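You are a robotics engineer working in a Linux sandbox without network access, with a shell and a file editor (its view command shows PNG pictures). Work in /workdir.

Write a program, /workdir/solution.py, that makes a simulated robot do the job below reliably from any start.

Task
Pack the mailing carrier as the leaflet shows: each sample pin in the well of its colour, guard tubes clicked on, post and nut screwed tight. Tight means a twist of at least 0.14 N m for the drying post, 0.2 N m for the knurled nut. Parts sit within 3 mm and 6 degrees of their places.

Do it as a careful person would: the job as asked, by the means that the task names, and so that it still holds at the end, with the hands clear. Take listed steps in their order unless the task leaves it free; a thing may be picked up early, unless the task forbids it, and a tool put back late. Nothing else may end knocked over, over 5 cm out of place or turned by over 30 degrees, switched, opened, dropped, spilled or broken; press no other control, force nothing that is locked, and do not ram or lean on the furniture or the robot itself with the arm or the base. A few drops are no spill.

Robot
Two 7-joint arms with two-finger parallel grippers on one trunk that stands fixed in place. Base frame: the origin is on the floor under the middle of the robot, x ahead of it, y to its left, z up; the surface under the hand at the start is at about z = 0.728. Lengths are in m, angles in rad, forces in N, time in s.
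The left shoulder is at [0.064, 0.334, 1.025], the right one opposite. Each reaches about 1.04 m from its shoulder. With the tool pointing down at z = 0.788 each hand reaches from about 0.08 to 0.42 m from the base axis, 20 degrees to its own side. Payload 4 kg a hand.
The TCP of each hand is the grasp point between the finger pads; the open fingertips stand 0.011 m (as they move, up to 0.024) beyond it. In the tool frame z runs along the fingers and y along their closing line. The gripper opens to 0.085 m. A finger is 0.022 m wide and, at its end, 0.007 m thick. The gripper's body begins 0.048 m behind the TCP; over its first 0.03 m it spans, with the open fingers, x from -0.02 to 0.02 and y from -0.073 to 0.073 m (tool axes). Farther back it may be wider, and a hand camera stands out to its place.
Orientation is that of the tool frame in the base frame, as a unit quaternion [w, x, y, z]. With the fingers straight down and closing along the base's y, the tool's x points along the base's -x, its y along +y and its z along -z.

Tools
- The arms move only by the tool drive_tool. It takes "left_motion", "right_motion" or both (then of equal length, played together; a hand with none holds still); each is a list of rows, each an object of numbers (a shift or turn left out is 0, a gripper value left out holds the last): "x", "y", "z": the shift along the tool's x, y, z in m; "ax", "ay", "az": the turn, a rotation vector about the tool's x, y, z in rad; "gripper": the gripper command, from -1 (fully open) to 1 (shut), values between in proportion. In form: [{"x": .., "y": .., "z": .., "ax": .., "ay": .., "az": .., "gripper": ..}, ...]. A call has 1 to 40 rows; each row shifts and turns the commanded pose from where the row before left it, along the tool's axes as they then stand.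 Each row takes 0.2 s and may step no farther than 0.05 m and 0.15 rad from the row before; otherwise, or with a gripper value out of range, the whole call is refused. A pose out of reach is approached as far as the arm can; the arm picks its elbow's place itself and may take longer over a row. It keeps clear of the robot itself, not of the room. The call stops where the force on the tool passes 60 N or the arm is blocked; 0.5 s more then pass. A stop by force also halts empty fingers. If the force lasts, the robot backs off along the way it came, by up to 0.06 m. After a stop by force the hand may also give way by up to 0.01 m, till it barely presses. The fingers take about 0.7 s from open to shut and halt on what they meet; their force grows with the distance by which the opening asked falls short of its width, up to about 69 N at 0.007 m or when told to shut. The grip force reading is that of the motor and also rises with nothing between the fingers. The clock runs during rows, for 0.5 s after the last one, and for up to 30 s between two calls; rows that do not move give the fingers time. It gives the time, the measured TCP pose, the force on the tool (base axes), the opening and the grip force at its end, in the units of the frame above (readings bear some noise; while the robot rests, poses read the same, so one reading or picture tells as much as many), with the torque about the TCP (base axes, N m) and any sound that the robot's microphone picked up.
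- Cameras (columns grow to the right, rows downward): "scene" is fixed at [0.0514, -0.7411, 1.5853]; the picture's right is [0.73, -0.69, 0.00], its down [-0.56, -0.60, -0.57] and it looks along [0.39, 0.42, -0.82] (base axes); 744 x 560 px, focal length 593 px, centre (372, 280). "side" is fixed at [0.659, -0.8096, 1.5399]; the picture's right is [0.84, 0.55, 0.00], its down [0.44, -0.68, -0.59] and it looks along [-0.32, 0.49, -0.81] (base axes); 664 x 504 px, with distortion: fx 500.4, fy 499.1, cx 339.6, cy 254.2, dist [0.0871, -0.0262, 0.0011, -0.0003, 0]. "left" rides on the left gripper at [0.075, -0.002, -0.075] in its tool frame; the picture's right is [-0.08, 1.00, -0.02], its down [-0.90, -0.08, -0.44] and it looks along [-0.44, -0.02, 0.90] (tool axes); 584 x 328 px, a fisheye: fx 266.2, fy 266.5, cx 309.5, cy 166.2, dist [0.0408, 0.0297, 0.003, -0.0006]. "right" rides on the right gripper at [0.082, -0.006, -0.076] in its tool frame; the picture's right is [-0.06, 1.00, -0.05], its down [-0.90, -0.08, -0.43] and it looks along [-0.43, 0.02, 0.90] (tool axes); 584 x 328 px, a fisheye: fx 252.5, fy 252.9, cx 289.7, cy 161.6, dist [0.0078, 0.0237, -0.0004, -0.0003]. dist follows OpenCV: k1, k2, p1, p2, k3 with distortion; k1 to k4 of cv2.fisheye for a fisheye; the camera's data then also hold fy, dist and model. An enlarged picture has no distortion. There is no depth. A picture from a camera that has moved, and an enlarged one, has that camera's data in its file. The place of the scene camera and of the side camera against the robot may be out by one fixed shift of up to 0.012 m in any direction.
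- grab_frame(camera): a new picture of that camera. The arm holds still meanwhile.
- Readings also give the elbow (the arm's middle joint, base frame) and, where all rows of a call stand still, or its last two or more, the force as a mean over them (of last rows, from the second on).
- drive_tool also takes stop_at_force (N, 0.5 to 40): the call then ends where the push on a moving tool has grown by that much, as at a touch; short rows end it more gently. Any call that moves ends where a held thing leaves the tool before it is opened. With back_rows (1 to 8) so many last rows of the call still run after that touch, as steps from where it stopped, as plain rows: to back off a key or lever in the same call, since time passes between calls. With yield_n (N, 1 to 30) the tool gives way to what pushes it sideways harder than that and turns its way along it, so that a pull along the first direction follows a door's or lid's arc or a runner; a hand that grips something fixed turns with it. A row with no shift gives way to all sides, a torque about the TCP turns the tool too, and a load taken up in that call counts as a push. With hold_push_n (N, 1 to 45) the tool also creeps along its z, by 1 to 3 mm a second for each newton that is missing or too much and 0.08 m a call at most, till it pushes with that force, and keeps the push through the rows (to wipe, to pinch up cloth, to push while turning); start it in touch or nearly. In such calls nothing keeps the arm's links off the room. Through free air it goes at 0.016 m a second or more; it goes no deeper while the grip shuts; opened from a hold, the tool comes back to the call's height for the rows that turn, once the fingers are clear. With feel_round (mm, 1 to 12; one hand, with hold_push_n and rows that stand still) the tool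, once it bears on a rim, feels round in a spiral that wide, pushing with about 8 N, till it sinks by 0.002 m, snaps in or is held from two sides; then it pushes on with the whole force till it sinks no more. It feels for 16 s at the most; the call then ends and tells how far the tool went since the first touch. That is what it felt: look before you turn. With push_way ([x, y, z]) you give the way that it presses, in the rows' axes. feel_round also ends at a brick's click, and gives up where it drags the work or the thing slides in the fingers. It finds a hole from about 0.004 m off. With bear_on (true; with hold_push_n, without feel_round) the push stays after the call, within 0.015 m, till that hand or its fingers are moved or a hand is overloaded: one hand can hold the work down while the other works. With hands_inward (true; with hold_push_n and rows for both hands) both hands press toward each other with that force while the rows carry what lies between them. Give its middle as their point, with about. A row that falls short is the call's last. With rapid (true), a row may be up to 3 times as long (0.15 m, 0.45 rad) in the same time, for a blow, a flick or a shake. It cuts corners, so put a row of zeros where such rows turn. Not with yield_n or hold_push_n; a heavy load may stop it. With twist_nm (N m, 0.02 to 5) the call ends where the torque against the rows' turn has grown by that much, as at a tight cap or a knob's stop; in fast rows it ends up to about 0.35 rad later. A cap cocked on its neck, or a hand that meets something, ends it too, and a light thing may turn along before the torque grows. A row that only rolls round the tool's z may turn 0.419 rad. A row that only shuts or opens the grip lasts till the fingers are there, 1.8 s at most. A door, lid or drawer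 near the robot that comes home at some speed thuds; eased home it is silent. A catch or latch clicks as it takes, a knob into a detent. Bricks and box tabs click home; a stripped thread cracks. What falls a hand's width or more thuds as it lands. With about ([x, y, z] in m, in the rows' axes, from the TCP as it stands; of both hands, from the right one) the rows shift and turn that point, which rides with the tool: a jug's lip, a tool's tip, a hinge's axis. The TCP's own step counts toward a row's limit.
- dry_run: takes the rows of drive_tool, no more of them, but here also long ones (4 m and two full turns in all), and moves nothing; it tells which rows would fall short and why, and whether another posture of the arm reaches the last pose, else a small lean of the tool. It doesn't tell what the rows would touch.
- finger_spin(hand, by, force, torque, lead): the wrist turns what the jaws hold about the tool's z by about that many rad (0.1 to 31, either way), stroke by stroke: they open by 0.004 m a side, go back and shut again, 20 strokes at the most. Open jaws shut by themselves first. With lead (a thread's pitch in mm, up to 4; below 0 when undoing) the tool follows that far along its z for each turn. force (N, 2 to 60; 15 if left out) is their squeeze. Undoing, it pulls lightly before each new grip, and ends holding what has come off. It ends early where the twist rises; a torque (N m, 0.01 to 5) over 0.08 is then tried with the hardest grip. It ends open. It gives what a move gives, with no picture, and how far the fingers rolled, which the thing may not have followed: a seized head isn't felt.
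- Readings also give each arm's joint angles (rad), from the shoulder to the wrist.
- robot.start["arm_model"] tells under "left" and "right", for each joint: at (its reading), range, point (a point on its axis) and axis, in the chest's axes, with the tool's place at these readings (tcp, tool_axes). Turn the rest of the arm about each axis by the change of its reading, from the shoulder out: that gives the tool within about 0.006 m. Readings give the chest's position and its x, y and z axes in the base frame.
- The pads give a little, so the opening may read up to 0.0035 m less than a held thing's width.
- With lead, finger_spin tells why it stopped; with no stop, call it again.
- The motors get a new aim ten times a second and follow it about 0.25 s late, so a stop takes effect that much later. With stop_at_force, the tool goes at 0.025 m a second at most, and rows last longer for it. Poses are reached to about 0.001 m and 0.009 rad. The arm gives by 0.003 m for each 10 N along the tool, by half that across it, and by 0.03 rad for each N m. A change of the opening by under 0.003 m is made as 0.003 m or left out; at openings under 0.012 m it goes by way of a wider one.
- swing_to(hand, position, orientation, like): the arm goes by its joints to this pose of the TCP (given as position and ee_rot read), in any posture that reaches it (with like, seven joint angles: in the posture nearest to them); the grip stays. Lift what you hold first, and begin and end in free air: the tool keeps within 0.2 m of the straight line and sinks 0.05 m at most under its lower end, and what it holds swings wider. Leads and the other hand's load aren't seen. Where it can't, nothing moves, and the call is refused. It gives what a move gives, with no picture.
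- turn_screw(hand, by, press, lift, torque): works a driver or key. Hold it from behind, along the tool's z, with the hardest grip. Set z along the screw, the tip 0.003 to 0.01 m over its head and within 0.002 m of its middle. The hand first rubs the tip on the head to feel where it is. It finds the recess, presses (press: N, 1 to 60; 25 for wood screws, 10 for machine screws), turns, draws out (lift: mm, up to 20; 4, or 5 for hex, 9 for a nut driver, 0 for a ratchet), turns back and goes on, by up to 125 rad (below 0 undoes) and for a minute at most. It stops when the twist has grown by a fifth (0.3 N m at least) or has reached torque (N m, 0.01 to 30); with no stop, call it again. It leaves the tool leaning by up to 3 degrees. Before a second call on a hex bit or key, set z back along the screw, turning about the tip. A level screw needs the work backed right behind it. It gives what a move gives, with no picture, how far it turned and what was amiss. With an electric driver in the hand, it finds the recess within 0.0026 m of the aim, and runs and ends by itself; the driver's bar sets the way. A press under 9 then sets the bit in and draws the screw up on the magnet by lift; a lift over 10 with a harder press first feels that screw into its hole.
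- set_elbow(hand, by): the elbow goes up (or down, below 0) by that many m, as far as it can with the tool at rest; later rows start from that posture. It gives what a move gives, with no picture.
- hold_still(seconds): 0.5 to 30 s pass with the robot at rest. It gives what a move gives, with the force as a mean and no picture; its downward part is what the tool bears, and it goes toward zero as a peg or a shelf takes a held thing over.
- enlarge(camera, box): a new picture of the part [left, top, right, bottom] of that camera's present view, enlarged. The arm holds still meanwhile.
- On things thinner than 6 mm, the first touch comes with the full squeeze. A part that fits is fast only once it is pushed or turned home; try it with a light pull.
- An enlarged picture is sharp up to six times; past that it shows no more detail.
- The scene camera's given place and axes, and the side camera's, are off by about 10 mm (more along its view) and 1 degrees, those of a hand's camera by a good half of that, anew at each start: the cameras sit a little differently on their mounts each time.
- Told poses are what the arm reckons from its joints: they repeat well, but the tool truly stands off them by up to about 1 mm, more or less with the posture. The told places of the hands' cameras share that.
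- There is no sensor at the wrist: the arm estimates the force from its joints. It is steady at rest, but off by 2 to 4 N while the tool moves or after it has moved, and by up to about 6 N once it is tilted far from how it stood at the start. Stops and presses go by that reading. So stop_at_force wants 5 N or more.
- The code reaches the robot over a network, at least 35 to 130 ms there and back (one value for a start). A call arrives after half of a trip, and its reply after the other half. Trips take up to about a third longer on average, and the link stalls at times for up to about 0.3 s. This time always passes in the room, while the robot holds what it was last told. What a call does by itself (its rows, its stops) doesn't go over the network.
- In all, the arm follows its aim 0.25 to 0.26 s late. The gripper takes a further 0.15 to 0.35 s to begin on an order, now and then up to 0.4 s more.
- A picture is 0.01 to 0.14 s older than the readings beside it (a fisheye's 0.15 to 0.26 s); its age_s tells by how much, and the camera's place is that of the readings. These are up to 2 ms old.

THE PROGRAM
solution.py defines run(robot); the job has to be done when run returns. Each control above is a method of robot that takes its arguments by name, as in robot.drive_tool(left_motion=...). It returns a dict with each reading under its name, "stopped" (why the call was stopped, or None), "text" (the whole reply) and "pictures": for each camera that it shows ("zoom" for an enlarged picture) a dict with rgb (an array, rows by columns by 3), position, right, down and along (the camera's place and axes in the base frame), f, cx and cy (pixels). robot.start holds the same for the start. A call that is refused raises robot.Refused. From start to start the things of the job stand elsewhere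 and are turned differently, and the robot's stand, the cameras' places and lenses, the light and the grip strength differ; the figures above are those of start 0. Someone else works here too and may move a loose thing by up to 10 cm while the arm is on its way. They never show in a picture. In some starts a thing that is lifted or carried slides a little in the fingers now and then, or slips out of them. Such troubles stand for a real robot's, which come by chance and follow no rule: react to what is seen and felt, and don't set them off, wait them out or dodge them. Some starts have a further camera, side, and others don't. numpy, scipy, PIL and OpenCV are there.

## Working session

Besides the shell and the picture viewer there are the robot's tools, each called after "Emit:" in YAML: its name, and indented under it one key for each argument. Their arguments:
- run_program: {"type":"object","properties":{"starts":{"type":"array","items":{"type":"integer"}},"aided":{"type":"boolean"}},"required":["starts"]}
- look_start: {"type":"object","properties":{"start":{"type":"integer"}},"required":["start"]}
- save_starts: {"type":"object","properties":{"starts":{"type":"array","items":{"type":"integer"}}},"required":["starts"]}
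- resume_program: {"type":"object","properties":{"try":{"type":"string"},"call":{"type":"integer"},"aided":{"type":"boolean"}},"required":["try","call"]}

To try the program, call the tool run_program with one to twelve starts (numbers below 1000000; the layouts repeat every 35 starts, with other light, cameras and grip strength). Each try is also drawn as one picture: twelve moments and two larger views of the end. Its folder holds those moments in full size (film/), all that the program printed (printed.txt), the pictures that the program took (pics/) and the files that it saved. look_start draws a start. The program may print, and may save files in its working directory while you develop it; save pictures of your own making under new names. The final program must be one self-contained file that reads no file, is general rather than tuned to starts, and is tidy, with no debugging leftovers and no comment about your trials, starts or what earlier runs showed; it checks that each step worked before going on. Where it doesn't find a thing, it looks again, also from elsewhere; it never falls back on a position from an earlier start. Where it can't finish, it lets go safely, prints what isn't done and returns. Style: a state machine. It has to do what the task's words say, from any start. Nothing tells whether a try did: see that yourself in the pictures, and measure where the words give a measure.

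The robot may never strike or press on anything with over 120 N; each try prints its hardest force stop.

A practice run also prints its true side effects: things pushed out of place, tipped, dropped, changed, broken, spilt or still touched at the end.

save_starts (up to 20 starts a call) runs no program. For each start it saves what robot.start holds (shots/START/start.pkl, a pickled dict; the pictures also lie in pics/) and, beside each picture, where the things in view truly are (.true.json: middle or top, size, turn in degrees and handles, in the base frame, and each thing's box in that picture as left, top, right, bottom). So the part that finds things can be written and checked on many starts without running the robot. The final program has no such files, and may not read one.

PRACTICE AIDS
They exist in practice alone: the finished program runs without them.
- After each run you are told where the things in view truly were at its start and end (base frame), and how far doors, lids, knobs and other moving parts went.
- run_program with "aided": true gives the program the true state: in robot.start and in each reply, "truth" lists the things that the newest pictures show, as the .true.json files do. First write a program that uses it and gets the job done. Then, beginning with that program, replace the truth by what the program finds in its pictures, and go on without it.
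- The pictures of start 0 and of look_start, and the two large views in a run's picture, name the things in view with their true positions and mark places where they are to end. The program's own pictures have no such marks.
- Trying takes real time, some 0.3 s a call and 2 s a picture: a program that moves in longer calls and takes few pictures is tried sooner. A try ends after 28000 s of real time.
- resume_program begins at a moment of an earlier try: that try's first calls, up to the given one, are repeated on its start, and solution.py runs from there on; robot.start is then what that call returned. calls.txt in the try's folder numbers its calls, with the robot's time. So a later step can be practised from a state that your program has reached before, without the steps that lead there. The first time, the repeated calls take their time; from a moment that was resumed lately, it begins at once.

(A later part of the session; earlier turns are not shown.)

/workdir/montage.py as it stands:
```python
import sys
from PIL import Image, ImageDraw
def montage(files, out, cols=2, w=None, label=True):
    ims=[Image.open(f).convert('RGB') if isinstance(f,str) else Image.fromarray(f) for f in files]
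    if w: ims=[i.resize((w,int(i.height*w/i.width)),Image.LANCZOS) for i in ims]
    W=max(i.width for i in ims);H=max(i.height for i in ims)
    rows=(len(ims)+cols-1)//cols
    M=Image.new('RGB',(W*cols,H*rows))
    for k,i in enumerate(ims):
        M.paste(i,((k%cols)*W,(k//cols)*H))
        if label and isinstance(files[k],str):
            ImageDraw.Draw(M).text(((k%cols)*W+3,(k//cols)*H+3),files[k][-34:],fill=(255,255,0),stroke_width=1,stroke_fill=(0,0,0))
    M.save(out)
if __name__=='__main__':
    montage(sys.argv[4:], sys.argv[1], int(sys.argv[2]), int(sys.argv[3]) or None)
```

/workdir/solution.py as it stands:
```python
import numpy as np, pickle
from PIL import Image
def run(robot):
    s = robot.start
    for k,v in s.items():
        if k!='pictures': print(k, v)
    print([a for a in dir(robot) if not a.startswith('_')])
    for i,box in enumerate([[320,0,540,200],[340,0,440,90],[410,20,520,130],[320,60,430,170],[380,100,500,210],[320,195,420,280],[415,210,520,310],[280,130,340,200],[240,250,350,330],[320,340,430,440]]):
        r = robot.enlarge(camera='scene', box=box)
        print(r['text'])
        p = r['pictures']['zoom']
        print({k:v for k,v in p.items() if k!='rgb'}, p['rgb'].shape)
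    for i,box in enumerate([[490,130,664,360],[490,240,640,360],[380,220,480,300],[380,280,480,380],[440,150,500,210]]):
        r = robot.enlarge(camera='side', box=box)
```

View /workdir/tmp/m.png

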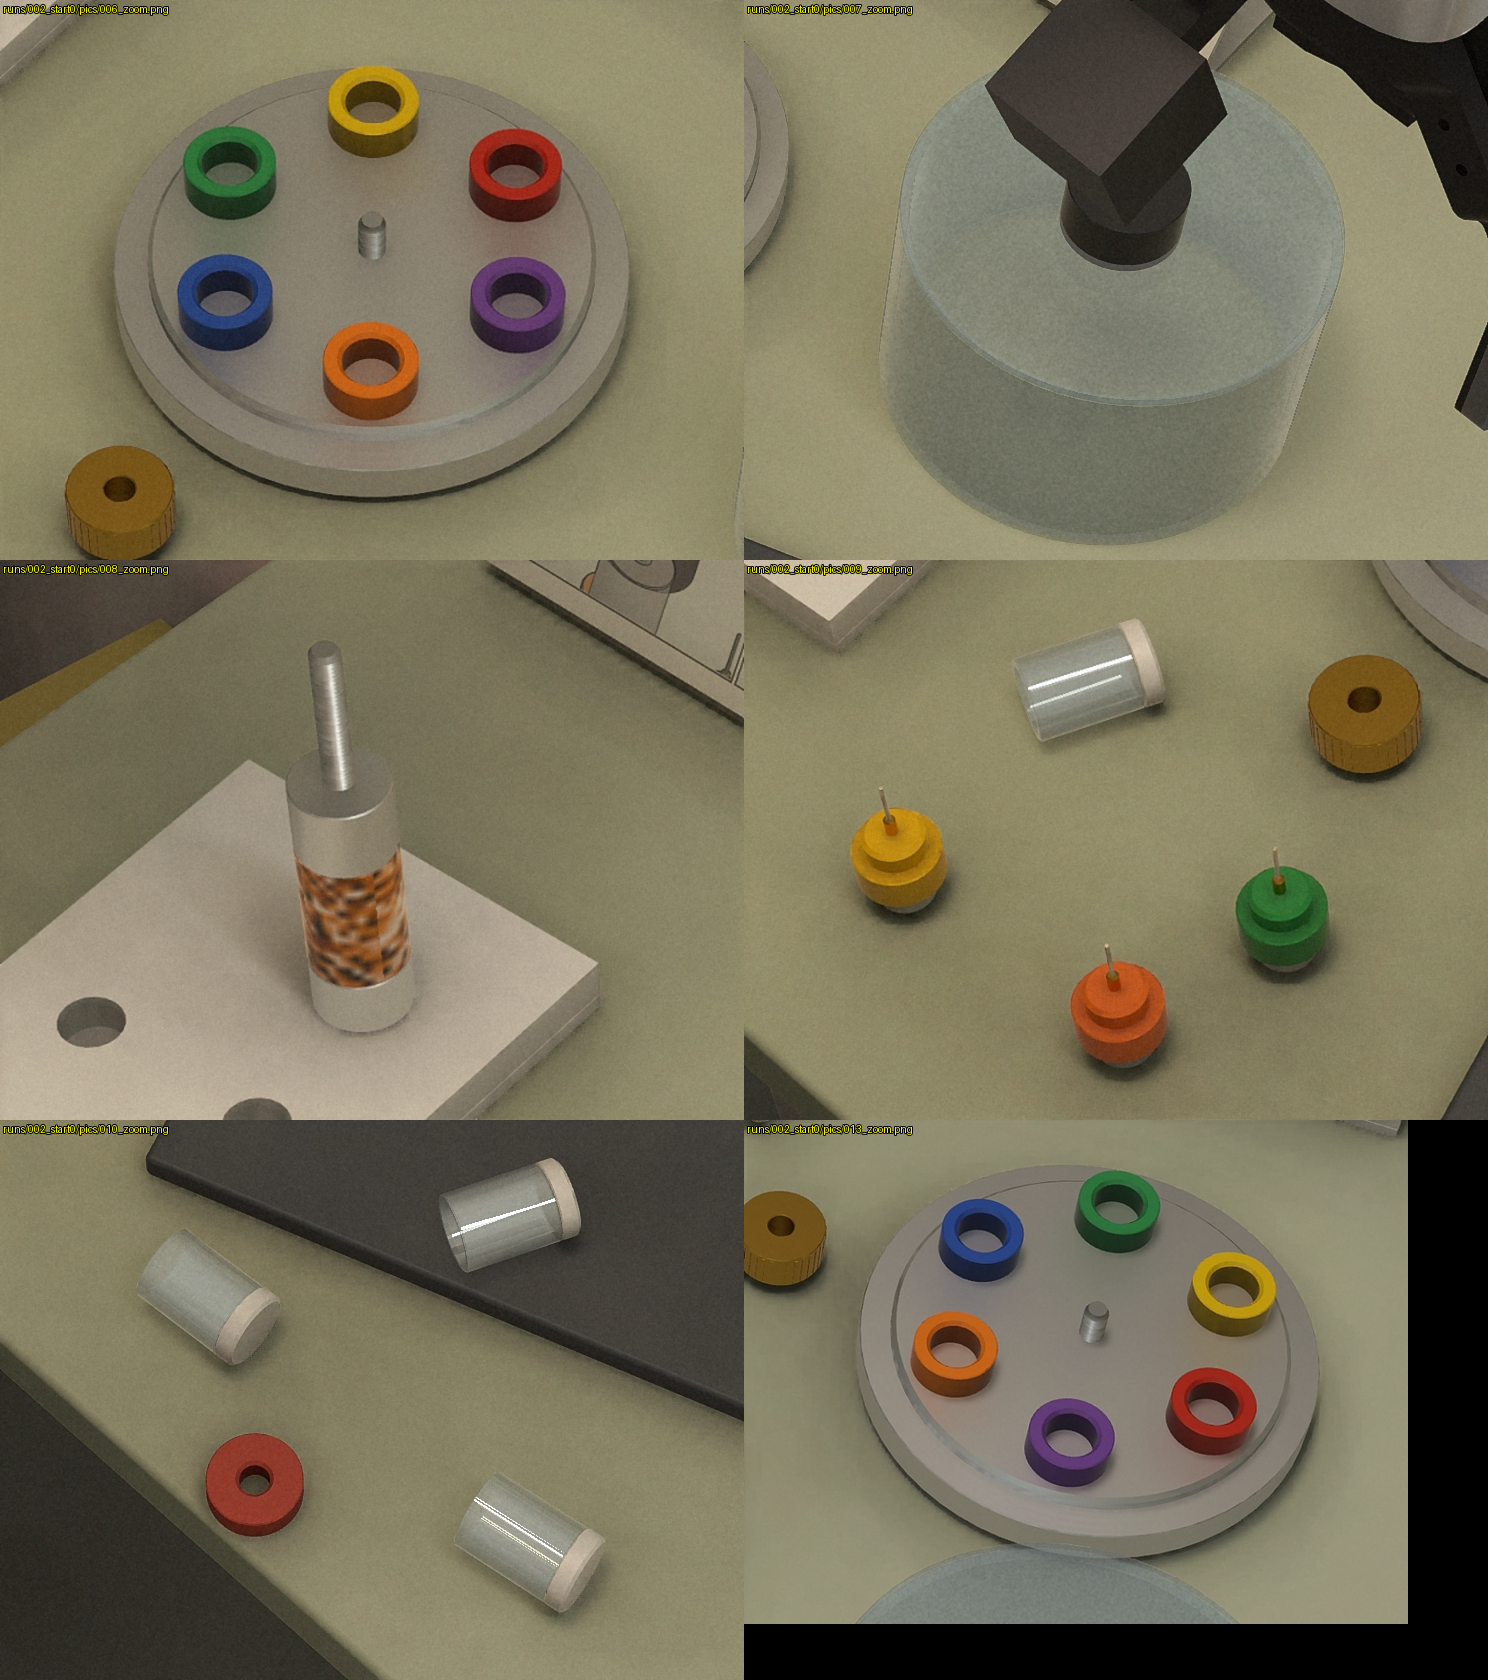

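```bash
cd /workdir; python3 montage.py tmp/m.png 2 0 shots/{1,2,3,4,5,6}/pics/000_scene.png;  python3 montage.py tmp/m2.png 2 0 shots/{7,8,9,10,11,0}/pics/000_scene.png; python3 - <<'EOF'
import json,glob,pickle
for s in range(12):
    st=pickle.load(open(f'shots/{s}/start.pkl','rb'))
    print('---',s, list(st['pictures'].keys()), st['left_position'], st['right_position'], st['pictures']['scene']['position'], st['pictures']['scene']['rgb'].shape,st['pictures']['left']['rgb'].shape, st['pictures']['left'].get('model'),st['pictures']['right'].get('model'))
    seen=set()
    out=[]
    for f in glob.glob(f'shots/{s}/pics/*.true.json'):
        for t in json.load(open(f))['things']:
            k=(t['name'],tuple(t['centre']))
            if k in seen: continue
            seen.add(k); out.append(t)
    out.sort(key=lambda t:t['name'][::-1])
    if s<4:
      for t in out: print(t['name'],t['centre'],t['size'],t['yaw'],t['tilt'],t['foot_top_z'])
    else:
      print({t['name']:t['size'] for t in out if 'pin' not in t['name'] or 'red' in t['name']}, [t['tilt'] for t in out])
EOF
```

```text
--- 0 ['scene', 'right', 'left', 'side'] [0.4536, -0.0783, 1.08] [0.4183, -0.5488, 1.0809] [ 0.0514 -0.7411  1.5853] (560, 744, 3) (328, 584, 3) fisheye fisheye
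guard tube [0.316, -0.524, 0.739] [0.023, 0.023, 0.034] 103.0 90 [0.728, 0.75]
guard tube [0.544, -0.57, 0.739] [0.023, 0.023, 0.034] -30.0 90 [0.728, 0.75]
guard tube [0.522, -0.625, 0.739] [0.023, 0.023, 0.034] -49.0 90 [0.725, 0.753]
guard tube [0.36, -0.196, 0.739] [0.023, 0.023, 0.034] 161.0 90 [0.728, 0.75]
guard tube [0.299, -0.413, 0.739] [0.023, 0.023, 0.034] 99.0 90 [0.728, 0.75]
guard tube [0.375, -0.454, 0.749] [0.023, 0.023, 0.034] 158.0 90 [0.738, 0.76]
carrier base [0.508, -0.238, 0.744] [0.142, 0.142, 0.033] 107.0 0 [0.728, 0.761]
red sample pin [0.277, -0.045, 0.75] [0.023, 0.023, 0.045] -95.0 0 [0.728, 0.773]
orange sample pin [0.303, -0.282, 0.75] [0.023, 0.023, 0.045] -94.0 0 [0.728, 0.773]
purple sample pin [0.406, 0.02, 0.75] [0.023, 0.023, 0.045] -94.0 0 [0.728, 0.773]
blue sample pin [0.311, 0.006, 0.75] [0.023, 0.023, 0.045] 91.0 0 [0.728, 0.773]
green sample pin [0.35, -0.288, 0.75] [0.023, 0.023, 0.045] 89.0 0 [0.728, 0.773]
yellow sample pin [0.29, -0.21, 0.75] [0.023, 0.023, 0.045] 69.0 0 [0.728, 0.773]
sealing washer [0.274, -0.46, 0.732] [0.026, 0.026, 0.008] 46.0 0 [0.728, 0.736]
carrier cover [0.574, -0.406, 0.775] [0.13, 0.13, 0.094] -75.0 0 [0.728, 0.822]
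drying post [0.504, -0.068, 0.798] [0.025, 0.025, 0.11] -54.0 0 [0.743, 0.852]
--- 1 ['scene', 'right', 'left', 'side'] [0.5194, 0.1596, 1.0085] [0.4853, -0.2454, 1.0094] [-0.1472 -0.1658  1.4413] (560, 744, 3) (328, 584, 3) fisheye fisheye
guard tube [0.493, -0.287, 0.751] [0.024, 0.024, 0.035] 72.0 90 [0.739, 0.762]
guard tube [0.565, -0.22, 0.751] [0.024, 0.024, 0.035] 4.0 90 [0.739, 0.762]
guard tube [0.766, -0.17, 0.751] [0.024, 0.024, 0.035] 25.0 90 [0.739, 0.762]
guard tube [0.756, -0.36, 0.76] [0.024, 0.024, 0.035] -116.0 90 [0.748, 0.772]
guard tube [0.602, -0.301, 0.76] [0.024, 0.024, 0.035] 116.0 90 [0.748, 0.772]
guard tube [0.615, -0.405, 0.751] [0.024, 0.024, 0.035] 110.0 90 [0.739, 0.762]
carrier base [0.604, -0.101, 0.756] [0.148, 0.148, 0.034] -65.0 0 [0.739, 0.773]
red sample pin [0.338, -0.096, 0.762] [0.024, 0.024, 0.047] -59.0 0 [0.739, 0.786]
orange sample pin [0.433, -0.195, 0.762] [0.024, 0.024, 0.047] -78.0 0 [0.739, 0.786]
purple sample pin [0.586, 0.176, 0.762] [0.024, 0.024, 0.047] 83.0 0 [0.739, 0.786]
blue sample pin [0.464, -0.158, 0.762] [0.024, 0.024, 0.047] -134.0 0 [0.739, 0.786]
green sample pin [0.325, 0.021, 0.762] [0.024, 0.024, 0.047] -89.0 0 [0.739, 0.786]
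yellow sample pin [0.67, 0.009, 0.762] [0.024, 0.024, 0.047] -48.0 0 [0.739, 0.786]
sealing washer [0.713, -0.036, 0.743] [0.028, 0.028, 0.009] -152.0 0 [0.739, 0.748]
carrier cover [0.847, -0.259, 0.788] [0.136, 0.136, 0.098] 47.0 0 [0.739, 0.837]
drying post [0.506, 0.079, 0.812] [0.026, 0.026, 0.114] 92.0 0 [0.754, 0.869]
--- 2 ['scene', 'right', 'left', 'side'] [0.4318, 0.1568, 1.0855] [0.5074, -0.1951, 1.0416] [ 0.7804 -0.7554  1.845 ] (560, 744, 3) (328, 584, 3) fisheye fisheye
guard tube [0.59, -0.218, 0.747] [0.022, 0.022, 0.033] 100.0 90 [0.736, 0.758]
guard tube [0.474, -0.138, 0.747] [0.022, 0.022, 0.033] 27.0 90 [0.736, 0.758]
guard tube [0.533, -0.268, 0.747] [0.022, 0.022, 0.033] 32.0 90 [0.736, 0.758]
guard tube [0.67, -0.168, 0.747] [0.022, 0.022, 0.033] -48.0 90 [0.736, 0.758]
guard tube [0.46, -0.047, 0.747] [0.022, 0.022, 0.033] 81.0 90 [0.736, 0.758]
guard tube [0.671, -0.223, 0.757] [0.022, 0.022, 0.033] -2.0 90 [0.745, 0.768]
carrier base [0.657, -0.017, 0.752] [0.139, 0.139, 0.032] 35.0 0 [0.736, 0.768]
red sample pin [0.787, 0.003, 0.758] [0.022, 0.022, 0.044] -139.0 0 [0.736, 0.78]
orange sample pin [0.343, 0.037, 0.758] [0.022, 0.022, 0.044] -130.0 0 [0.736, 0.78]
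purple sample pin [0.49, -0.209, 0.758] [0.022, 0.022, 0.044] 69.0 0 [0.736, 0.78]
blue sample pin [0.355, -0.042, 0.758] [0.022, 0.022, 0.044] -59.0 0 [0.736, 0.78]
green sample pin [0.573, 0.258, 0.758] [0.022, 0.022, 0.044] 47.0 0 [0.736, 0.78]
yellow sample pin [0.538, -0.064, 0.758] [0.022, 0.022, 0.044] -103.0 0 [0.736, 0.78]
sealing washer [0.692, 0.133, 0.74] [0.026, 0.026, 0.008] 38.0 0 [0.736, 0.744]
carrier cover [0.781, -0.12, 0.782] [0.127, 0.127, 0.092] -137.0 0 [0.736, 0.828]
drying post [0.561, 0.126, 0.804] [0.024, 0.024, 0.107] 130.0 0 [0.751, 0.858]
--- 3 ['scene', 'right', 'left', 'side'] [0.5182, 0.3318, 1.0058] [0.5263, -0.1352, 1.0089] [ 0.7801 -0.7276  1.8357] (560, 744, 3) (328, 584, 3) fisheye fisheye
guard tube [0.859, -0.109, 0.734] [0.024, 0.024, 0.036] 87.0 90 [0.722, 0.746]
guard tube [0.504, -0.02, 0.734] [0.024, 0.024, 0.036] -82.0 90 [0.722, 0.746]
guard tube [0.699, -0.171, 0.739] [0.024, 0.024, 0.036] 70.0 109 [0.719, 0.758]
guard tube [0.748, 0.071, 0.734] [0.024, 0.024, 0.036] 1.0 90 [0.722, 0.746]
guard tube [0.468, 0.034, 0.734] [0.024, 0.024, 0.036] -26.0 90 [0.722, 0.746]
guard tube [0.7, 0.141, 0.734] [0.024, 0.024, 0.036] 140.0 90 [0.722, 0.746]
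carrier base [0.595, 0.075, 0.74] [0.15, 0.15, 0.035] -52.0 0 [0.722, 0.757]
red sample pin [0.608, 0.242, 0.746] [0.024, 0.024, 0.048] -144.0 0 [0.722, 0.77]
orange sample pin [0.483, -0.096, 0.746] [0.024, 0.024, 0.048] 54.0 0 [0.722, 0.77]
purple sample pin [0.634, 0.187, 0.746] [0.024, 0.024, 0.048] -37.0 0 [0.722, 0.77]
blue sample pin [0.413, -0.013, 0.746] [0.024, 0.024, 0.048] 123.0 0 [0.722, 0.77]
green sample pin [0.313, 0.078, 0.746] [0.024, 0.024, 0.048] 130.0 0 [0.722, 0.77]
yellow sample pin [0.393, 0.247, 0.746] [0.024, 0.024, 0.048] -71.0 0 [0.722, 0.77]
sealing washer [0.508, -0.056, 0.727] [0.028, 0.028, 0.009] 143.0 0 [0.722, 0.731]
carrier cover [0.765, -0.039, 0.772] [0.138, 0.138, 0.099] -60.0 0 [0.722, 0.821]
drying post [0.519, 0.218, 0.796] [0.026, 0.026, 0.116] 0.0 0 [0.738, 0.854]
--- 4 ['scene', 'right', 'left', 'side'] [0.4812, 0.2532, 1.0133] [0.5077, -0.1947, 1.0033] [ 0.7936 -0.7075  1.5154] (560, 744, 3) (328, 584, 3) fisheye fisheye
{'guard tube': [0.023, 0.023, 0.034], 'carrier base': [0.142, 0.142, 0.033], 'red sample pin': [0.023, 0.023, 0.045], 'sealing washer': [0.026, 0.026, 0.009], 'carrier cover': [0.13, 0.13, 0.094], 'drying post': [0.025, 0.025, 0.11]} [90, 90, 90, 90, 90, 90, 0, 0, 0, 0, 0, 0, 0, 0, 0, 0]
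--- 5 ['scene', 'right', 'left', 'side'] [0.5274, 0.1307, 1.0271] [0.4744, -0.2641, 1.0181] [-0.0715 -0.1867  1.4934] (560, 744, 3) (328, 584, 3) fisheye fisheye
{'guard tube': [0.022, 0.022, 0.034], 'carrier base': [0.14, 0.14, 0.033], 'red sample pin': [0.022, 0.022, 0.045], 'sealing washer': [0.026, 0.026, 0.008], 'carrier cover': [0.129, 0.129, 0.093], 'drying post': [0.024, 0.024, 0.109]} [90, 90, 90, 90, 90, 90, 0, 0, 0, 0, 0, 0, 0, 0, 0, 0]
--- 6 ['scene', 'right', 'left', 'side'] [0.4951, 0.2222, 1.0089] [0.5133, -0.1788, 0.998] [ 0.8095 -0.6658  1.517 ] (560, 744, 3) (328, 584, 3) fisheye fisheye
{'guard tube': [0.023, 0.023, 0.034], 'carrier base': [0.143, 0.143, 0.033], 'red sample pin': [0.023, 0.023, 0.046], 'sealing washer': [0.027, 0.027, 0.009], 'carrier cover': [0.131, 0.131, 0.095], 'drying post': [0.025, 0.025, 0.11]} [90, 90, 90, 90, 90, 90, 0, 0, 0, 0, 0, 0, 0, 0, 0, 0]
--- 7 ['scene', 'right', 'left', 'side'] [0.5338, 0.1029, 1.002] [0.5591, -0.3697, 0.9796] [-0.2006 -0.1428  1.3749] (560, 744, 3) (328, 584, 3) fisheye fisheye
{'guard tube': [0.022, 0.022, 0.034], 'carrier base': [0.14, 0.14, 0.033], 'red sample pin': [0.022, 0.022, 0.045], 'sealing washer': [0.026, 0.026, 0.008], 'carrier cover': [0.129, 0.129, 0.093], 'drying post': [0.024, 0.024, 0.108]} [90, 90, 90, 90, 90, 90, 0, 0, 0, 0, 0, 0, 0, 0, 0, 0]
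--- 8 ['scene', 'right', 'left', 'side'] [0.4473, 0.1083, 1.0685] [0.5384, -0.3778, 0.9982] [ 0.5406 -0.9044  1.3017] (560, 744, 3) (328, 584, 3) fisheye fisheye
{'guard tube': [0.023, 0.023, 0.034], 'carrier base': [0.142, 0.142, 0.033], 'red sample pin': [0.023, 0.023, 0.046], 'sealing washer': [0.027, 0.027, 0.009], 'carrier cover': [0.131, 0.131, 0.094], 'drying post': [0.025, 0.025, 0.11]} [90, 90, 90, 90, 90, 90, 0, 0, 0, 0, 0, 0, 0, 0, 0, 0]
--- 9 ['scene', 'right', 'left', 'side'] [0.4426, 0.3154, 1.0556] [0.3728, -0.0501, 1.0329] [ 0.6994 -0.6352  1.424 ] (560, 744, 3) (328, 584, 3) fisheye fisheye
{'guard tube': [0.024, 0.024, 0.036], 'carrier base': [0.149, 0.149, 0.035], 'red sample pin': [0.024, 0.024, 0.048], 'sealing washer': [0.028, 0.028, 0.009], 'carrier cover': [0.137, 0.137, 0.099], 'drying post': [0.026, 0.026, 0.116]} [90, 90, 91, 90, 90, 90, 0, 0, 0, 0, 0, 0, 0, 0, 0, 0]
--- 10 ['scene', 'right', 'left', 'side'] [0.477, 0.2595, 1.0598] [0.519, -0.1599, 1.0139] [-0.0285  0.3536  1.5692] (560, 744, 3) (328, 584, 3) fisheye fisheye
{'guard tube': [0.022, 0.022, 0.034], 'carrier base': [0.14, 0.14, 0.033], 'red sample pin': [0.022, 0.022, 0.045], 'sealing washer': [0.026, 0.026, 0.008], 'carrier cover': [0.129, 0.129, 0.093], 'drying post': [0.024, 0.024, 0.108]} [90, 90, 90, 90, 90, 90, 0, 0, 0, 0, 0, 0, 0, 0, 0, 0]
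--- 11 ['scene', 'right', 'left', 'side'] [0.4389, 0.1361, 1.0794] [0.5196, -0.2963, 1.0258] [ 0.7609 -0.9292  1.7689] (560, 744, 3) (328, 584, 3) fisheye fisheye
{'guard tube': [0.023, 0.023, 0.034], 'carrier base': [0.141, 0.141, 0.033], 'red sample pin': [0.023, 0.023, 0.045], 'sealing washer': [0.026, 0.026, 0.008], 'carrier cover': [0.13, 0.13, 0.094], 'drying post': [0.024, 0.024, 0.109]} [90, 90, 90, 90, 90, 90, 0, 0, 0, 0, 0, 0, 0, 0, 0, 0]
```

View /workdir/tmp/m.png

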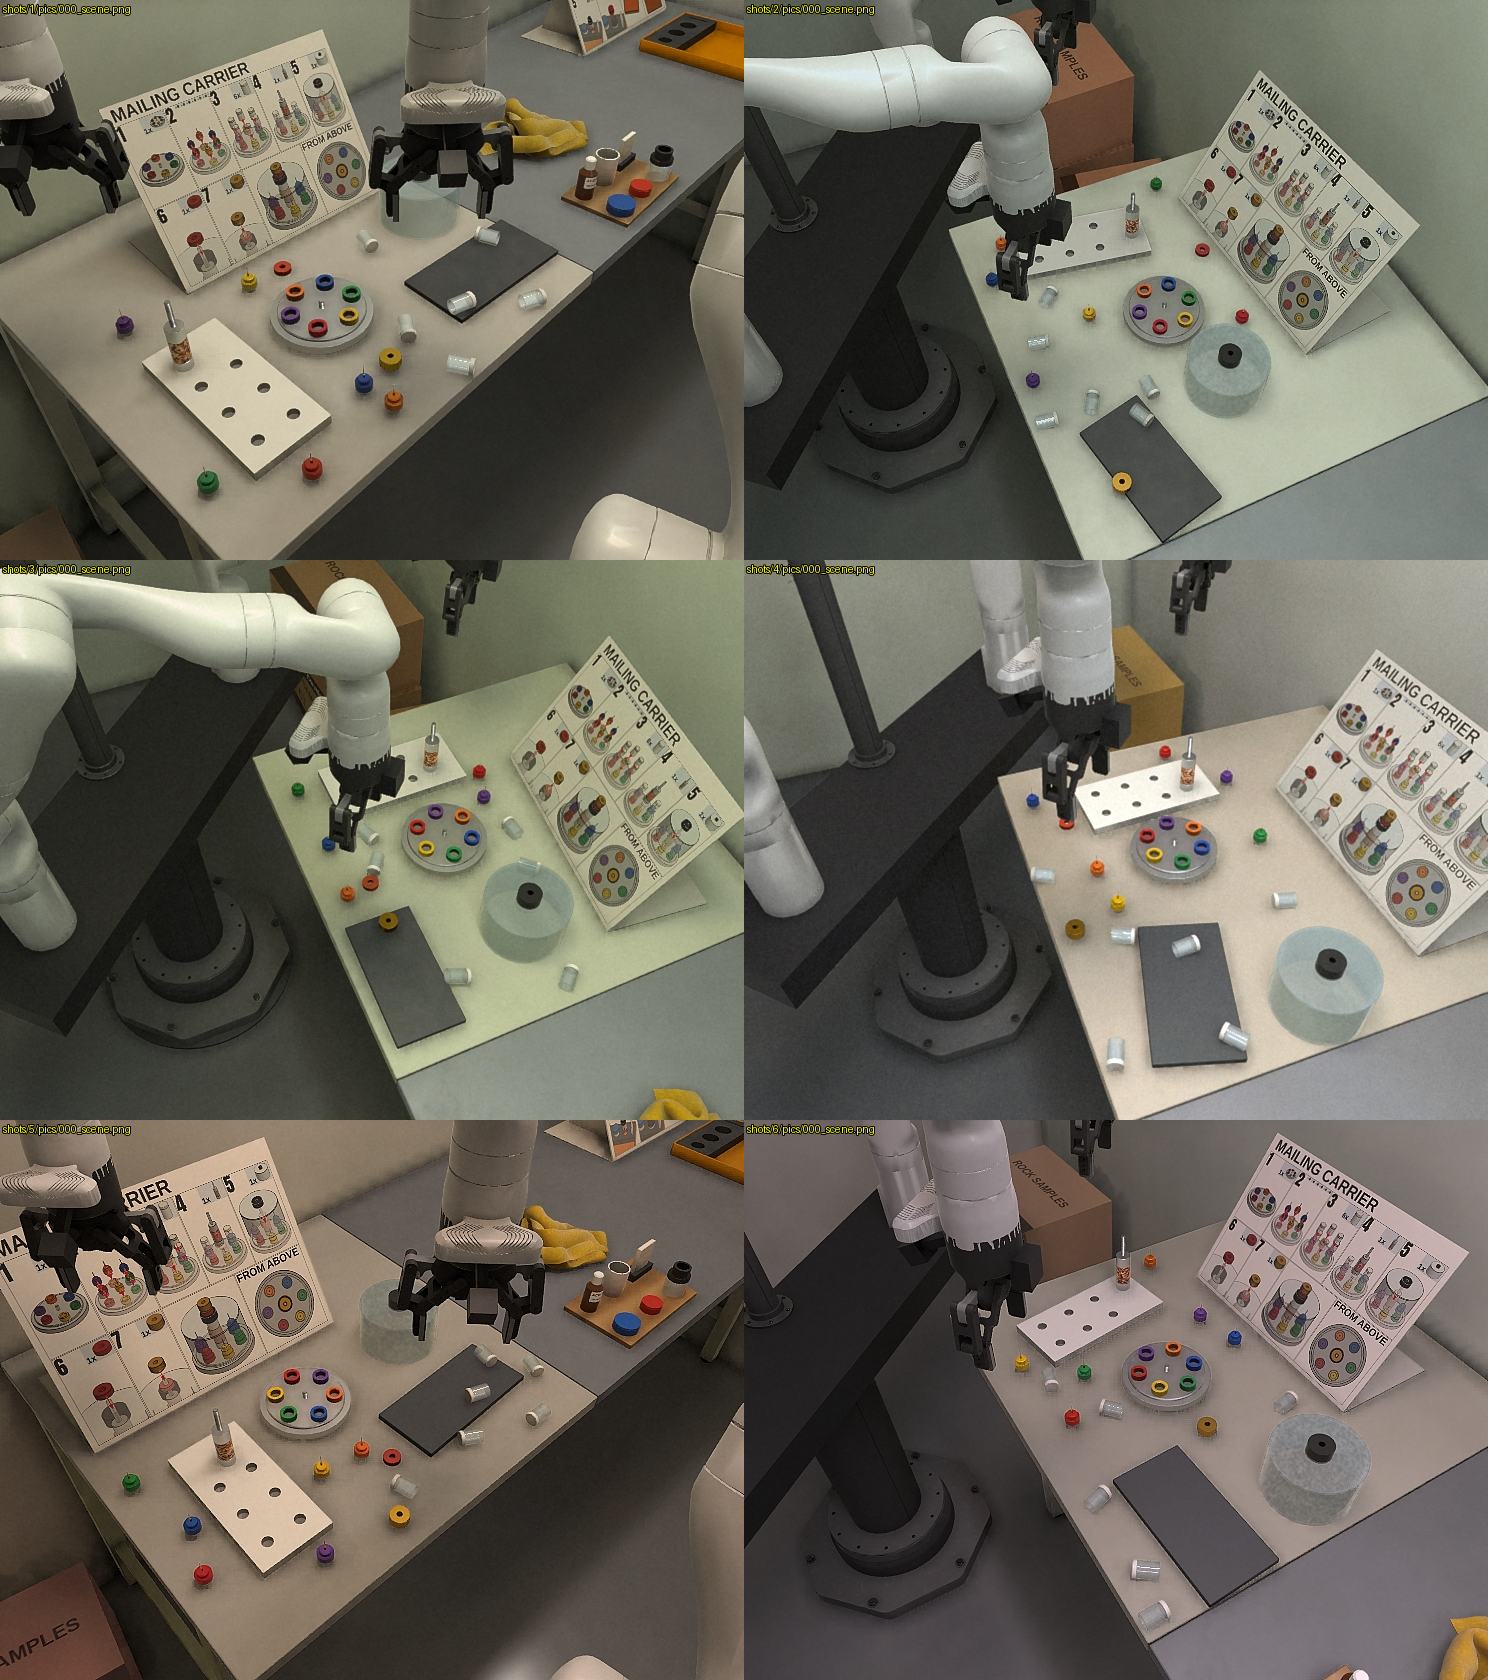

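View /workdir/tmp/m2.png

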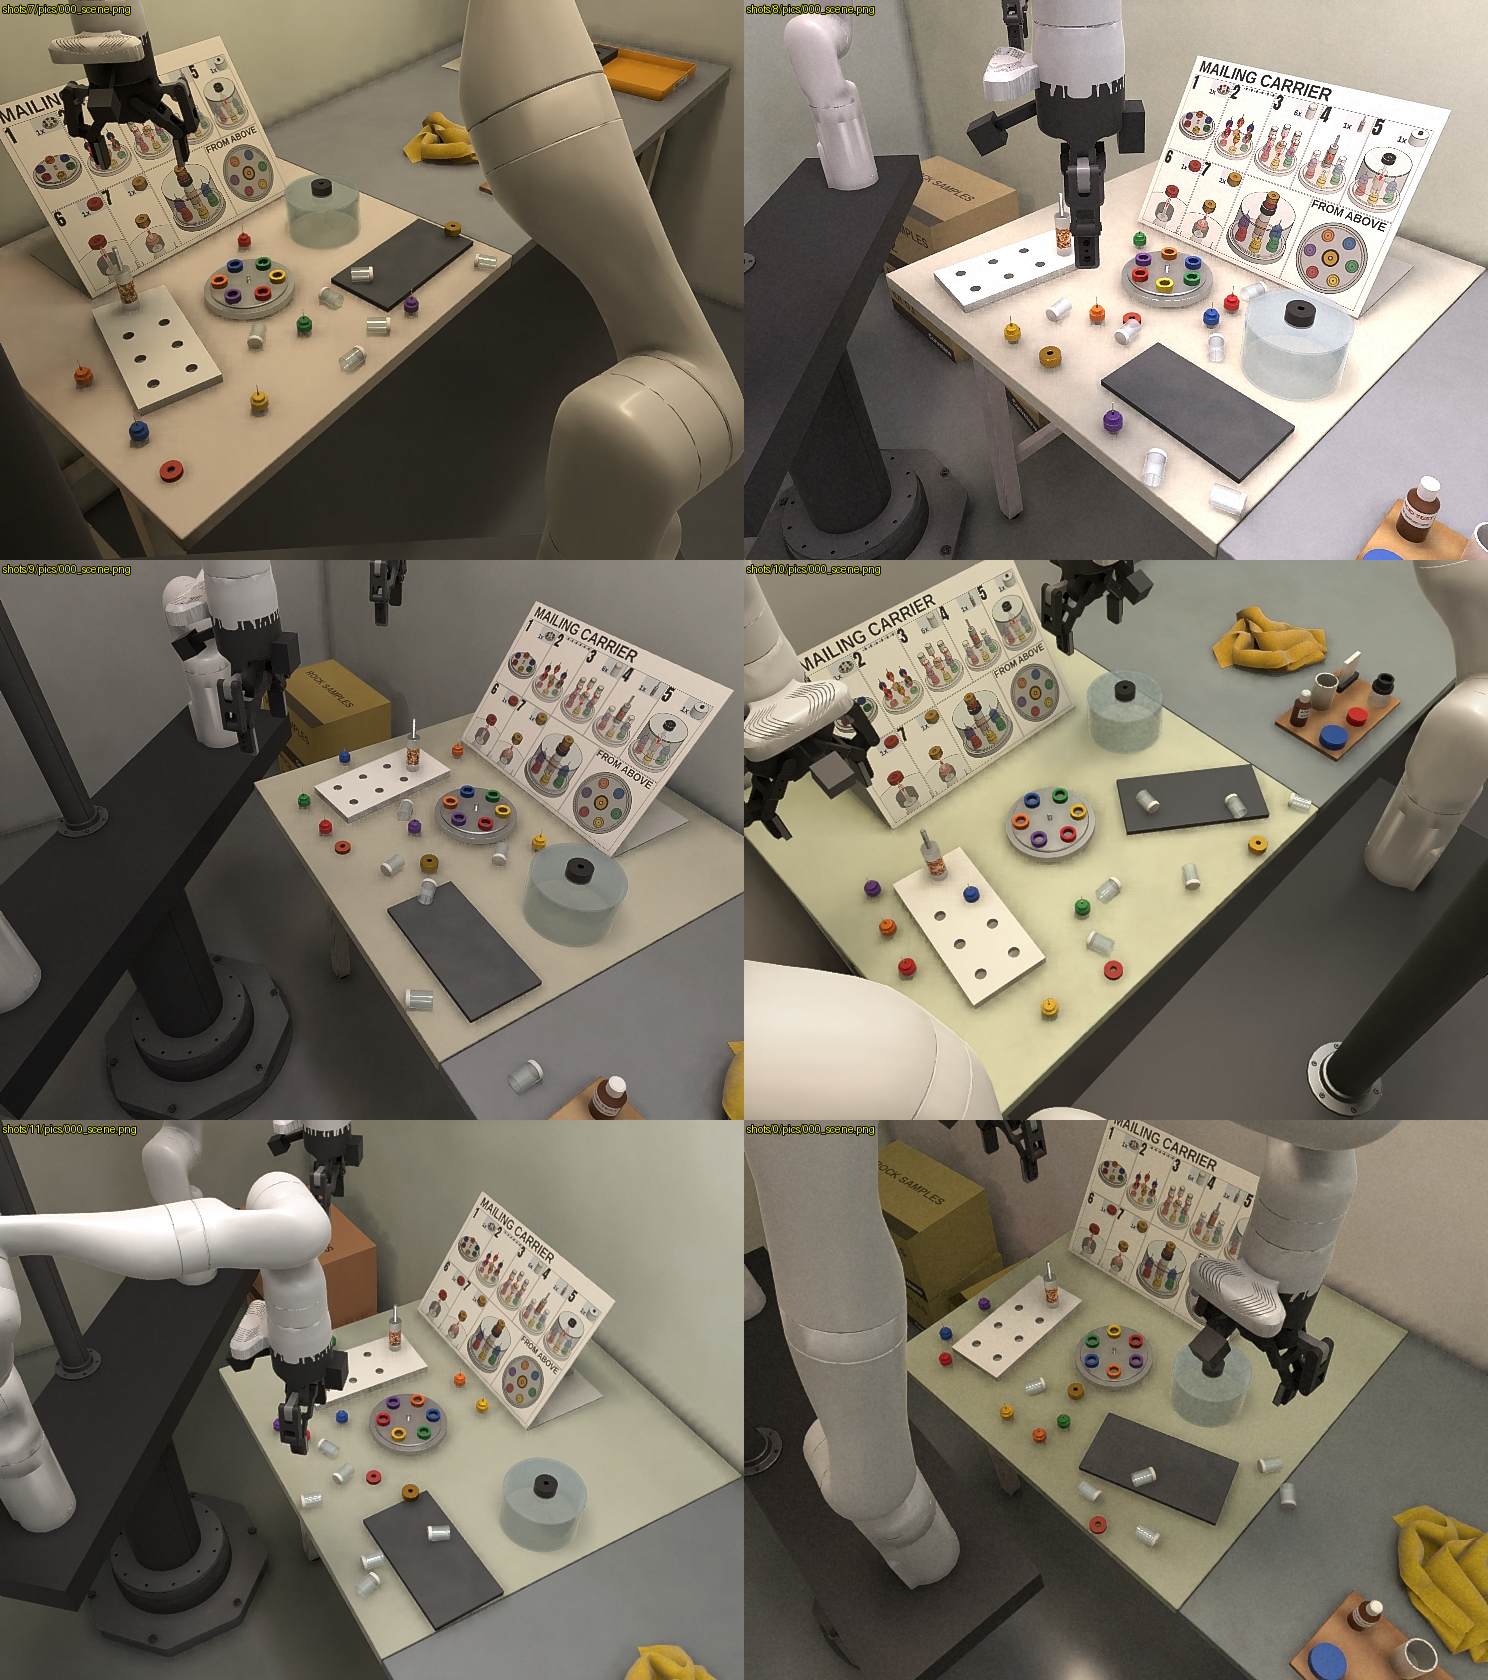

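```bash
cd /workdir; python3 -c "
import cv2,scipy,numpy,PIL;print(cv2.__version__,scipy.__version__,numpy.__version__,PIL.__version__)"; pip list 2>/dev/null | head -40
cat > lib0.py <<'EOF'
import numpy as np, pickle, time, os
from scipy.spatial.transform import Rotation as Rot
def quat2R(q): return Rot.from_quat([q[1],q[2],q[3],q[0]]).as_matrix()
def R2quat(R):
    q=Rot.from_matrix(R).as_quat(); return [float(q[3]),float(q[0]),float(q[1]),float(q[2])]
def rv(v): return Rot.from_rotvec(v).as_matrix()
def down(az, tilt=0.0):
    """tool x points to azimuth az; tilt about tool y"""
    x=np.array([np.cos(az),np.sin(az),0]); z=np.array([0,0,-1.]); R=np.c_[x,np.cross(z,x),z]
    return R@rv([0,tilt,0])
LOG=[]
class Arm:
    def __init__(s,robot,hand):
        s.robot=robot; s.h=hand; s.upd(robot.start)
    def upd(s,r):
        s.r=r
        if s.h+'_position' in r:
            s.p=np.array(r[s.h+'_position']); s.R=quat2R(r[s.h+'_ee_rot']); s.q=np.array(r[s.h+'_joint angles']); s.F=np.array(r[s.h+'_force']); s.open=r[s.h+'_opening']
        return r
    def brief(s,tag=''):
        r=s.r;h=s.h
        extra=[l for l in r['text'].split('\n') if not l.startswith(('left_','right_','chest','time'))]
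        print(tag,'t',r.get('time'),'p',s.p,'F',s.F,'M',r.get(h+'_moment'),'open',s.open,r.get(h+'_finger_force'),'q',s.q,'stop',r['stopped'],extra)
    def rows(s,p,R,step=0.04,rstep=0.13,n=None):
        w=Rot.from_matrix(s.R.T@R).as_rotvec(); d=np.array(p)-s.p
        n=n or max(1,int(np.ceil(max(np.linalg.norm(d)/step,np.linalg.norm(w)/rstep))))
        out=[];Rc=s.R
        for i in range(n):
            t=Rc.T@d/n
            out.append(dict(x=t[0],y=t[1],z=t[2],ax=w[0]/n,ay=w[1]/n,az=w[2]/n)); Rc=Rc@rv(w/n)
        return [{k:float(v) for k,v in o.items()} for o in out]
    def drive(s,rows,**kw):
        return s.upd(s.robot.drive_tool(**{s.h+'_motion':rows},**kw))
    def go(s,p,R=None,step=0.04,**kw):
        R=s.R if R is None else R
        r=s.drive(s.rows(p,R,step),**kw)
        print('  go err mm',np.round((s.p-p)*1e3,1),'mrad',np.round(Rot.from_matrix(s.R@R.T).as_rotvec()*1e3,1),r['stopped'])
        return r
    def grip(s,g): return s.drive([dict(gripper=g)])
    def pic(s,tag=''):
        r=s.robot.grab_frame(camera=s.h); LOG.append((tag,s.p,s.R,s.q,r)); return r
    def zoom(s,box,tag=''):
        r=s.robot.enlarge(camera=s.h,box=[int(round(b)) for b in box]); LOG.append((tag,s.p,s.R,s.q,r)); return r
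def dump(): pickle.dump(LOG,open('log.pkl','wb'))
EOF
cat lib0.py - > solution.py <<'EOF'
def run(robot):
    print(os.getcwd())
    a=Arm(robot,'right')
    B=np.array([0.508,-0.238,0.75])
    t=time.time()
    r=a.go([0.45,-0.35,0.95],down(np.radians(150))); print(r['text'], r.keys(), list(r['pictures'].keys()), time.time()-t)
    r=robot.dry_run(right_motion=[dict(az=1.0)]); print(r)
    r=robot.dry_run(right_motion=[dict(az=-2.0)]); print(r)
    r=robot.dry_run(right_motion=[dict(x=-0.6)]); print(r)
    l=Arm(robot,'left'); l.go([0.40,0.2,1.08]); l.brief()
    for az in (150,90,30,-30):
        t=time.time()
        R=down(np.radians(az))
        a.go([0.49,-0.238,0.87],R); a.brief(); print(time.time()-t)
        a.go([0.49,-0.238,0.87],R); a.brief()
        a.go([0.49,-0.238,0.87],R); a.brief()
        t=time.time()
        if az==150:
            r=a.pic(); print(r['text'],r.keys(),time.time()-t)
        r=a.zoom([290-180,161-101,290+180,161+101]); print(r['text'],{k:v for k,v in r['pictures']['zoom'].items() if k!='rgb'},r['pictures']['zoom']['rgb'].shape,time.time()-t)
    for box in ([0,0,584,328],[200,70,380,250],[240,130,340,190],[0,0,150,100],[280,20,300,300]):
        try:
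            r=a.zoom(box); print(box,r['text'],{k:v for k,v in r['pictures']['zoom'].items() if k!='rgb'},r['pictures']['zoom']['rgb'].shape)
        except robot.Refused as e: print(box,e)
    for g in (-0.5,0,0.25,0.4,0.5,0.75,1,0.3,-1):
        a.grip(g); a.brief(str(g))
    a.drive([{}]); a.brief()
    a.drive([{}]); a.brief()
    for i in range(5):
        a.drive([dict(x=0.0002)]); a.brief()
    for i in range(5):
        a.drive([dict(x=-0.0002)]); a.brief()
    dump()
EOF
```

```text
4.12.0 1.16.1 2.3.5 12.3.0
```

Emit:
run_program:
  starts: [0]

```text
start 0: the program ran to its end; ended at 38 s after 48 calls; force stops 0; side effects: none; picture: runs/003_start0/film.png
truly, at the start (base frame, m): carrier base middle [0.508, -0.238, 0.744], turned 107.0 degrees; red sample pin middle [0.277, -0.045, 0.75], turned -95.0 degrees; yellow sample pin middle [0.29, -0.21, 0.75], turned 69.0 degrees; green sample pin middle [0.35, -0.288, 0.75], turned 89.0 degrees; blue sample pin middle [0.311, 0.006, 0.75], turned 91.0 degrees; orange sample pin middle [0.303, -0.282, 0.75], turned -94.0 degrees; purple sample pin middle [0.406, 0.02, 0.75], turned -94.0 degrees; carrier cover middle [0.574, -0.406, 0.775], turned -75.0 degrees; sealing washer middle [0.274, -0.46, 0.732], turned 46.0 degrees; guard tube middle [0.316, -0.524, 0.739], turned 103.0 degrees; guard tube middle [0.544, -0.57, 0.739], turned -30.0 degrees; guard tube middle [0.522, -0.625, 0.739], turned -49.0 degrees; guard tube middle [0.36, -0.196, 0.739], turned 161.0 degrees; guard tube middle [0.299, -0.413, 0.739], turned 99.0 degrees; guard tube middle [0.375, -0.454, 0.749], turned 158.0 degrees; drying post middle [0.504, -0.068, 0.798], turned -54.0 degrees
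truly, at the end (base frame, m): carrier base middle [0.508, -0.238, 0.744], turned 107.0 degrees; red sample pin middle [0.277, -0.045, 0.75], turned -95.0 degrees; yellow sample pin middle [0.29, -0.21, 0.75], turned 69.0 degrees; green sample pin middle [0.35, -0.288, 0.75], turned 89.0 degrees; blue sample pin middle [0.311, 0.006, 0.75], turned 91.0 degrees; orange sample pin middle [0.303, -0.282, 0.75], turned -94.0 degrees; purple sample pin middle [0.406, 0.02, 0.75], turned -94.0 degrees; carrier cover middle [0.574, -0.406, 0.775], turned -75.0 degrees; sealing washer middle [0.274, -0.46, 0.732], turned 46.0 degrees; guard tube middle [0.316, -0.524, 0.739], turned 103.0 degrees; guard tube middle [0.544, -0.57, 0.739], turned -30.0 degrees; guard tube middle [0.522, -0.625, 0.739], turned -49.0 degrees; guard tube middle [0.36, -0.196, 0.739], turned 161.0 degrees; guard tube middle [0.299, -0.413, 0.739], turned 99.0 degrees; guard tube middle [0.375, -0.454, 0.749], turned 158.0 degrees; drying post middle [0.504, -0.068, 0.798], turned -54.0 degrees
4 -3.058] stop None ["right joints allow a turn about the tool's z of: [0.0, -6.283]"]
 t 29.8 p [ 0.4846 -0.2445  0.8696] F [1.9 1.7 0.3] M [-0.16, 0.3, 0.23] open 0.0853 0.1 q [ 0.906  1.513  2.079  1.854 -1.368  2.044 -3.058] stop None ["right joints allow a turn about the tool's z of: [0.0, -6.283]"]
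 t 30.6 p [ 0.4846 -0.2445  0.8696] F [1.8 1.7 0.4] M [-0.17, 0.29, 0.23] open 0.0853 0.0 q [ 0.906  1.513  2.079  1.854 -1.368  2.044 -3.058] stop None ["right joints allow a turn about the tool's z of: [0.0, -6.283]"]
 t 31.4 p [ 0.4846 -0.2445  0.8696] F [1.8 1.7 0.4] M [-0.16, 0.3, 0.23] open 0.0853 0.0 q [ 0.906  1.513  2.079  1.854 -1.368  2.044 -3.058] stop None ["right joints allow a turn about the tool's z of: [0.0, -6.283]"]
 t 32.2 p [ 0.4846 -0.2445  0.8696] F [1.8 1.7 0.2] M [-0.16, 0.29, 0.22] open 0.0853 0.0 q [ 0.906  1.513  2.079  1.854 -1.368  2.044 -3.058] stop None ["right joints allow a turn about the tool's z of: [0.0, -6.283]"]
 t 33.0 p [ 0.4846 -0.2445  0.8696] F [1.9 1.8 0.3] M [-0.16, 0.3, 0.23] open 0.0853 0.1 q [ 0.906  1.513  2.079  1.854 -1.368  2.044 -3.058] stop None ["right joints allow a turn about the tool's z of: [0.0, -6.283]"]
 t 33.8 p [ 0.4838 -0.2437  0.8699] F [1.7 1.4 0.4] M [-0.02, 0.2, 0.22] open 0.0853 0.1 q [ 0.909  1.513  2.079  1.855 -1.368  2.044 -3.058] stop None ["right joints allow a turn about the tool's z of: [0.0, -6.283]"]
 t 34.5 p [ 0.4838 -0.2438  0.8698] F [1.7 1.3 0.4] M [-0.02, 0.19, 0.22] open 0.0853 0.1 q [ 0.909  1.513  2.079  1.855 -1.368  2.044 -3.058] stop None ["right joints allow a turn about the tool's z of: [0.0, -6.283]"]
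 t 35.3 p [ 0.4848 -0.2447  0.8697] F [1.5 1.3 0.7] M [-0.09, 0.21, 0.14] open 0.0853 0.1 q [ 0.906  1.513  2.077  1.852 -1.368  2.042 -3.058] stop None ["right joints allow a turn about the tool's z of: [0.0, -6.283]"]
 t 36.1 p [ 0.4848 -0.2445  0.8698] F [1.4 1.2 0.6] M [-0.07, 0.2, 0.14] open 0.0853 0.1 q [ 0.906  1.513  2.077  1.854 -1.368  2.042 -3.058] stop None ["right joints allow a turn about the tool's z of: [0.0, -6.283]"]
 t 36.9 p [ 0.4847 -0.2445  0.8697] F [1.4 1.3 0.6] M [-0.09, 0.2, 0.15] open 0.0853 0.1 q [ 0.906  1.513  2.077  1.854 -1.368  2.042 -3.058] stop None ["right joints allow a turn about the tool's z of: [0.0, -6.283]"]
 t 37.8 p [ 0.4847 -0.2445  0.8697] F [1.4 1.3 0.6] M [-0.08, 0.2, 0.14] open 0.0853 0.1 q [ 0.906  1.513  2.077  1.854 -1.368  2.042 -3.058] stop None ["right joints allow a turn about the tool's z of: [0.0, -6.283]"]
```

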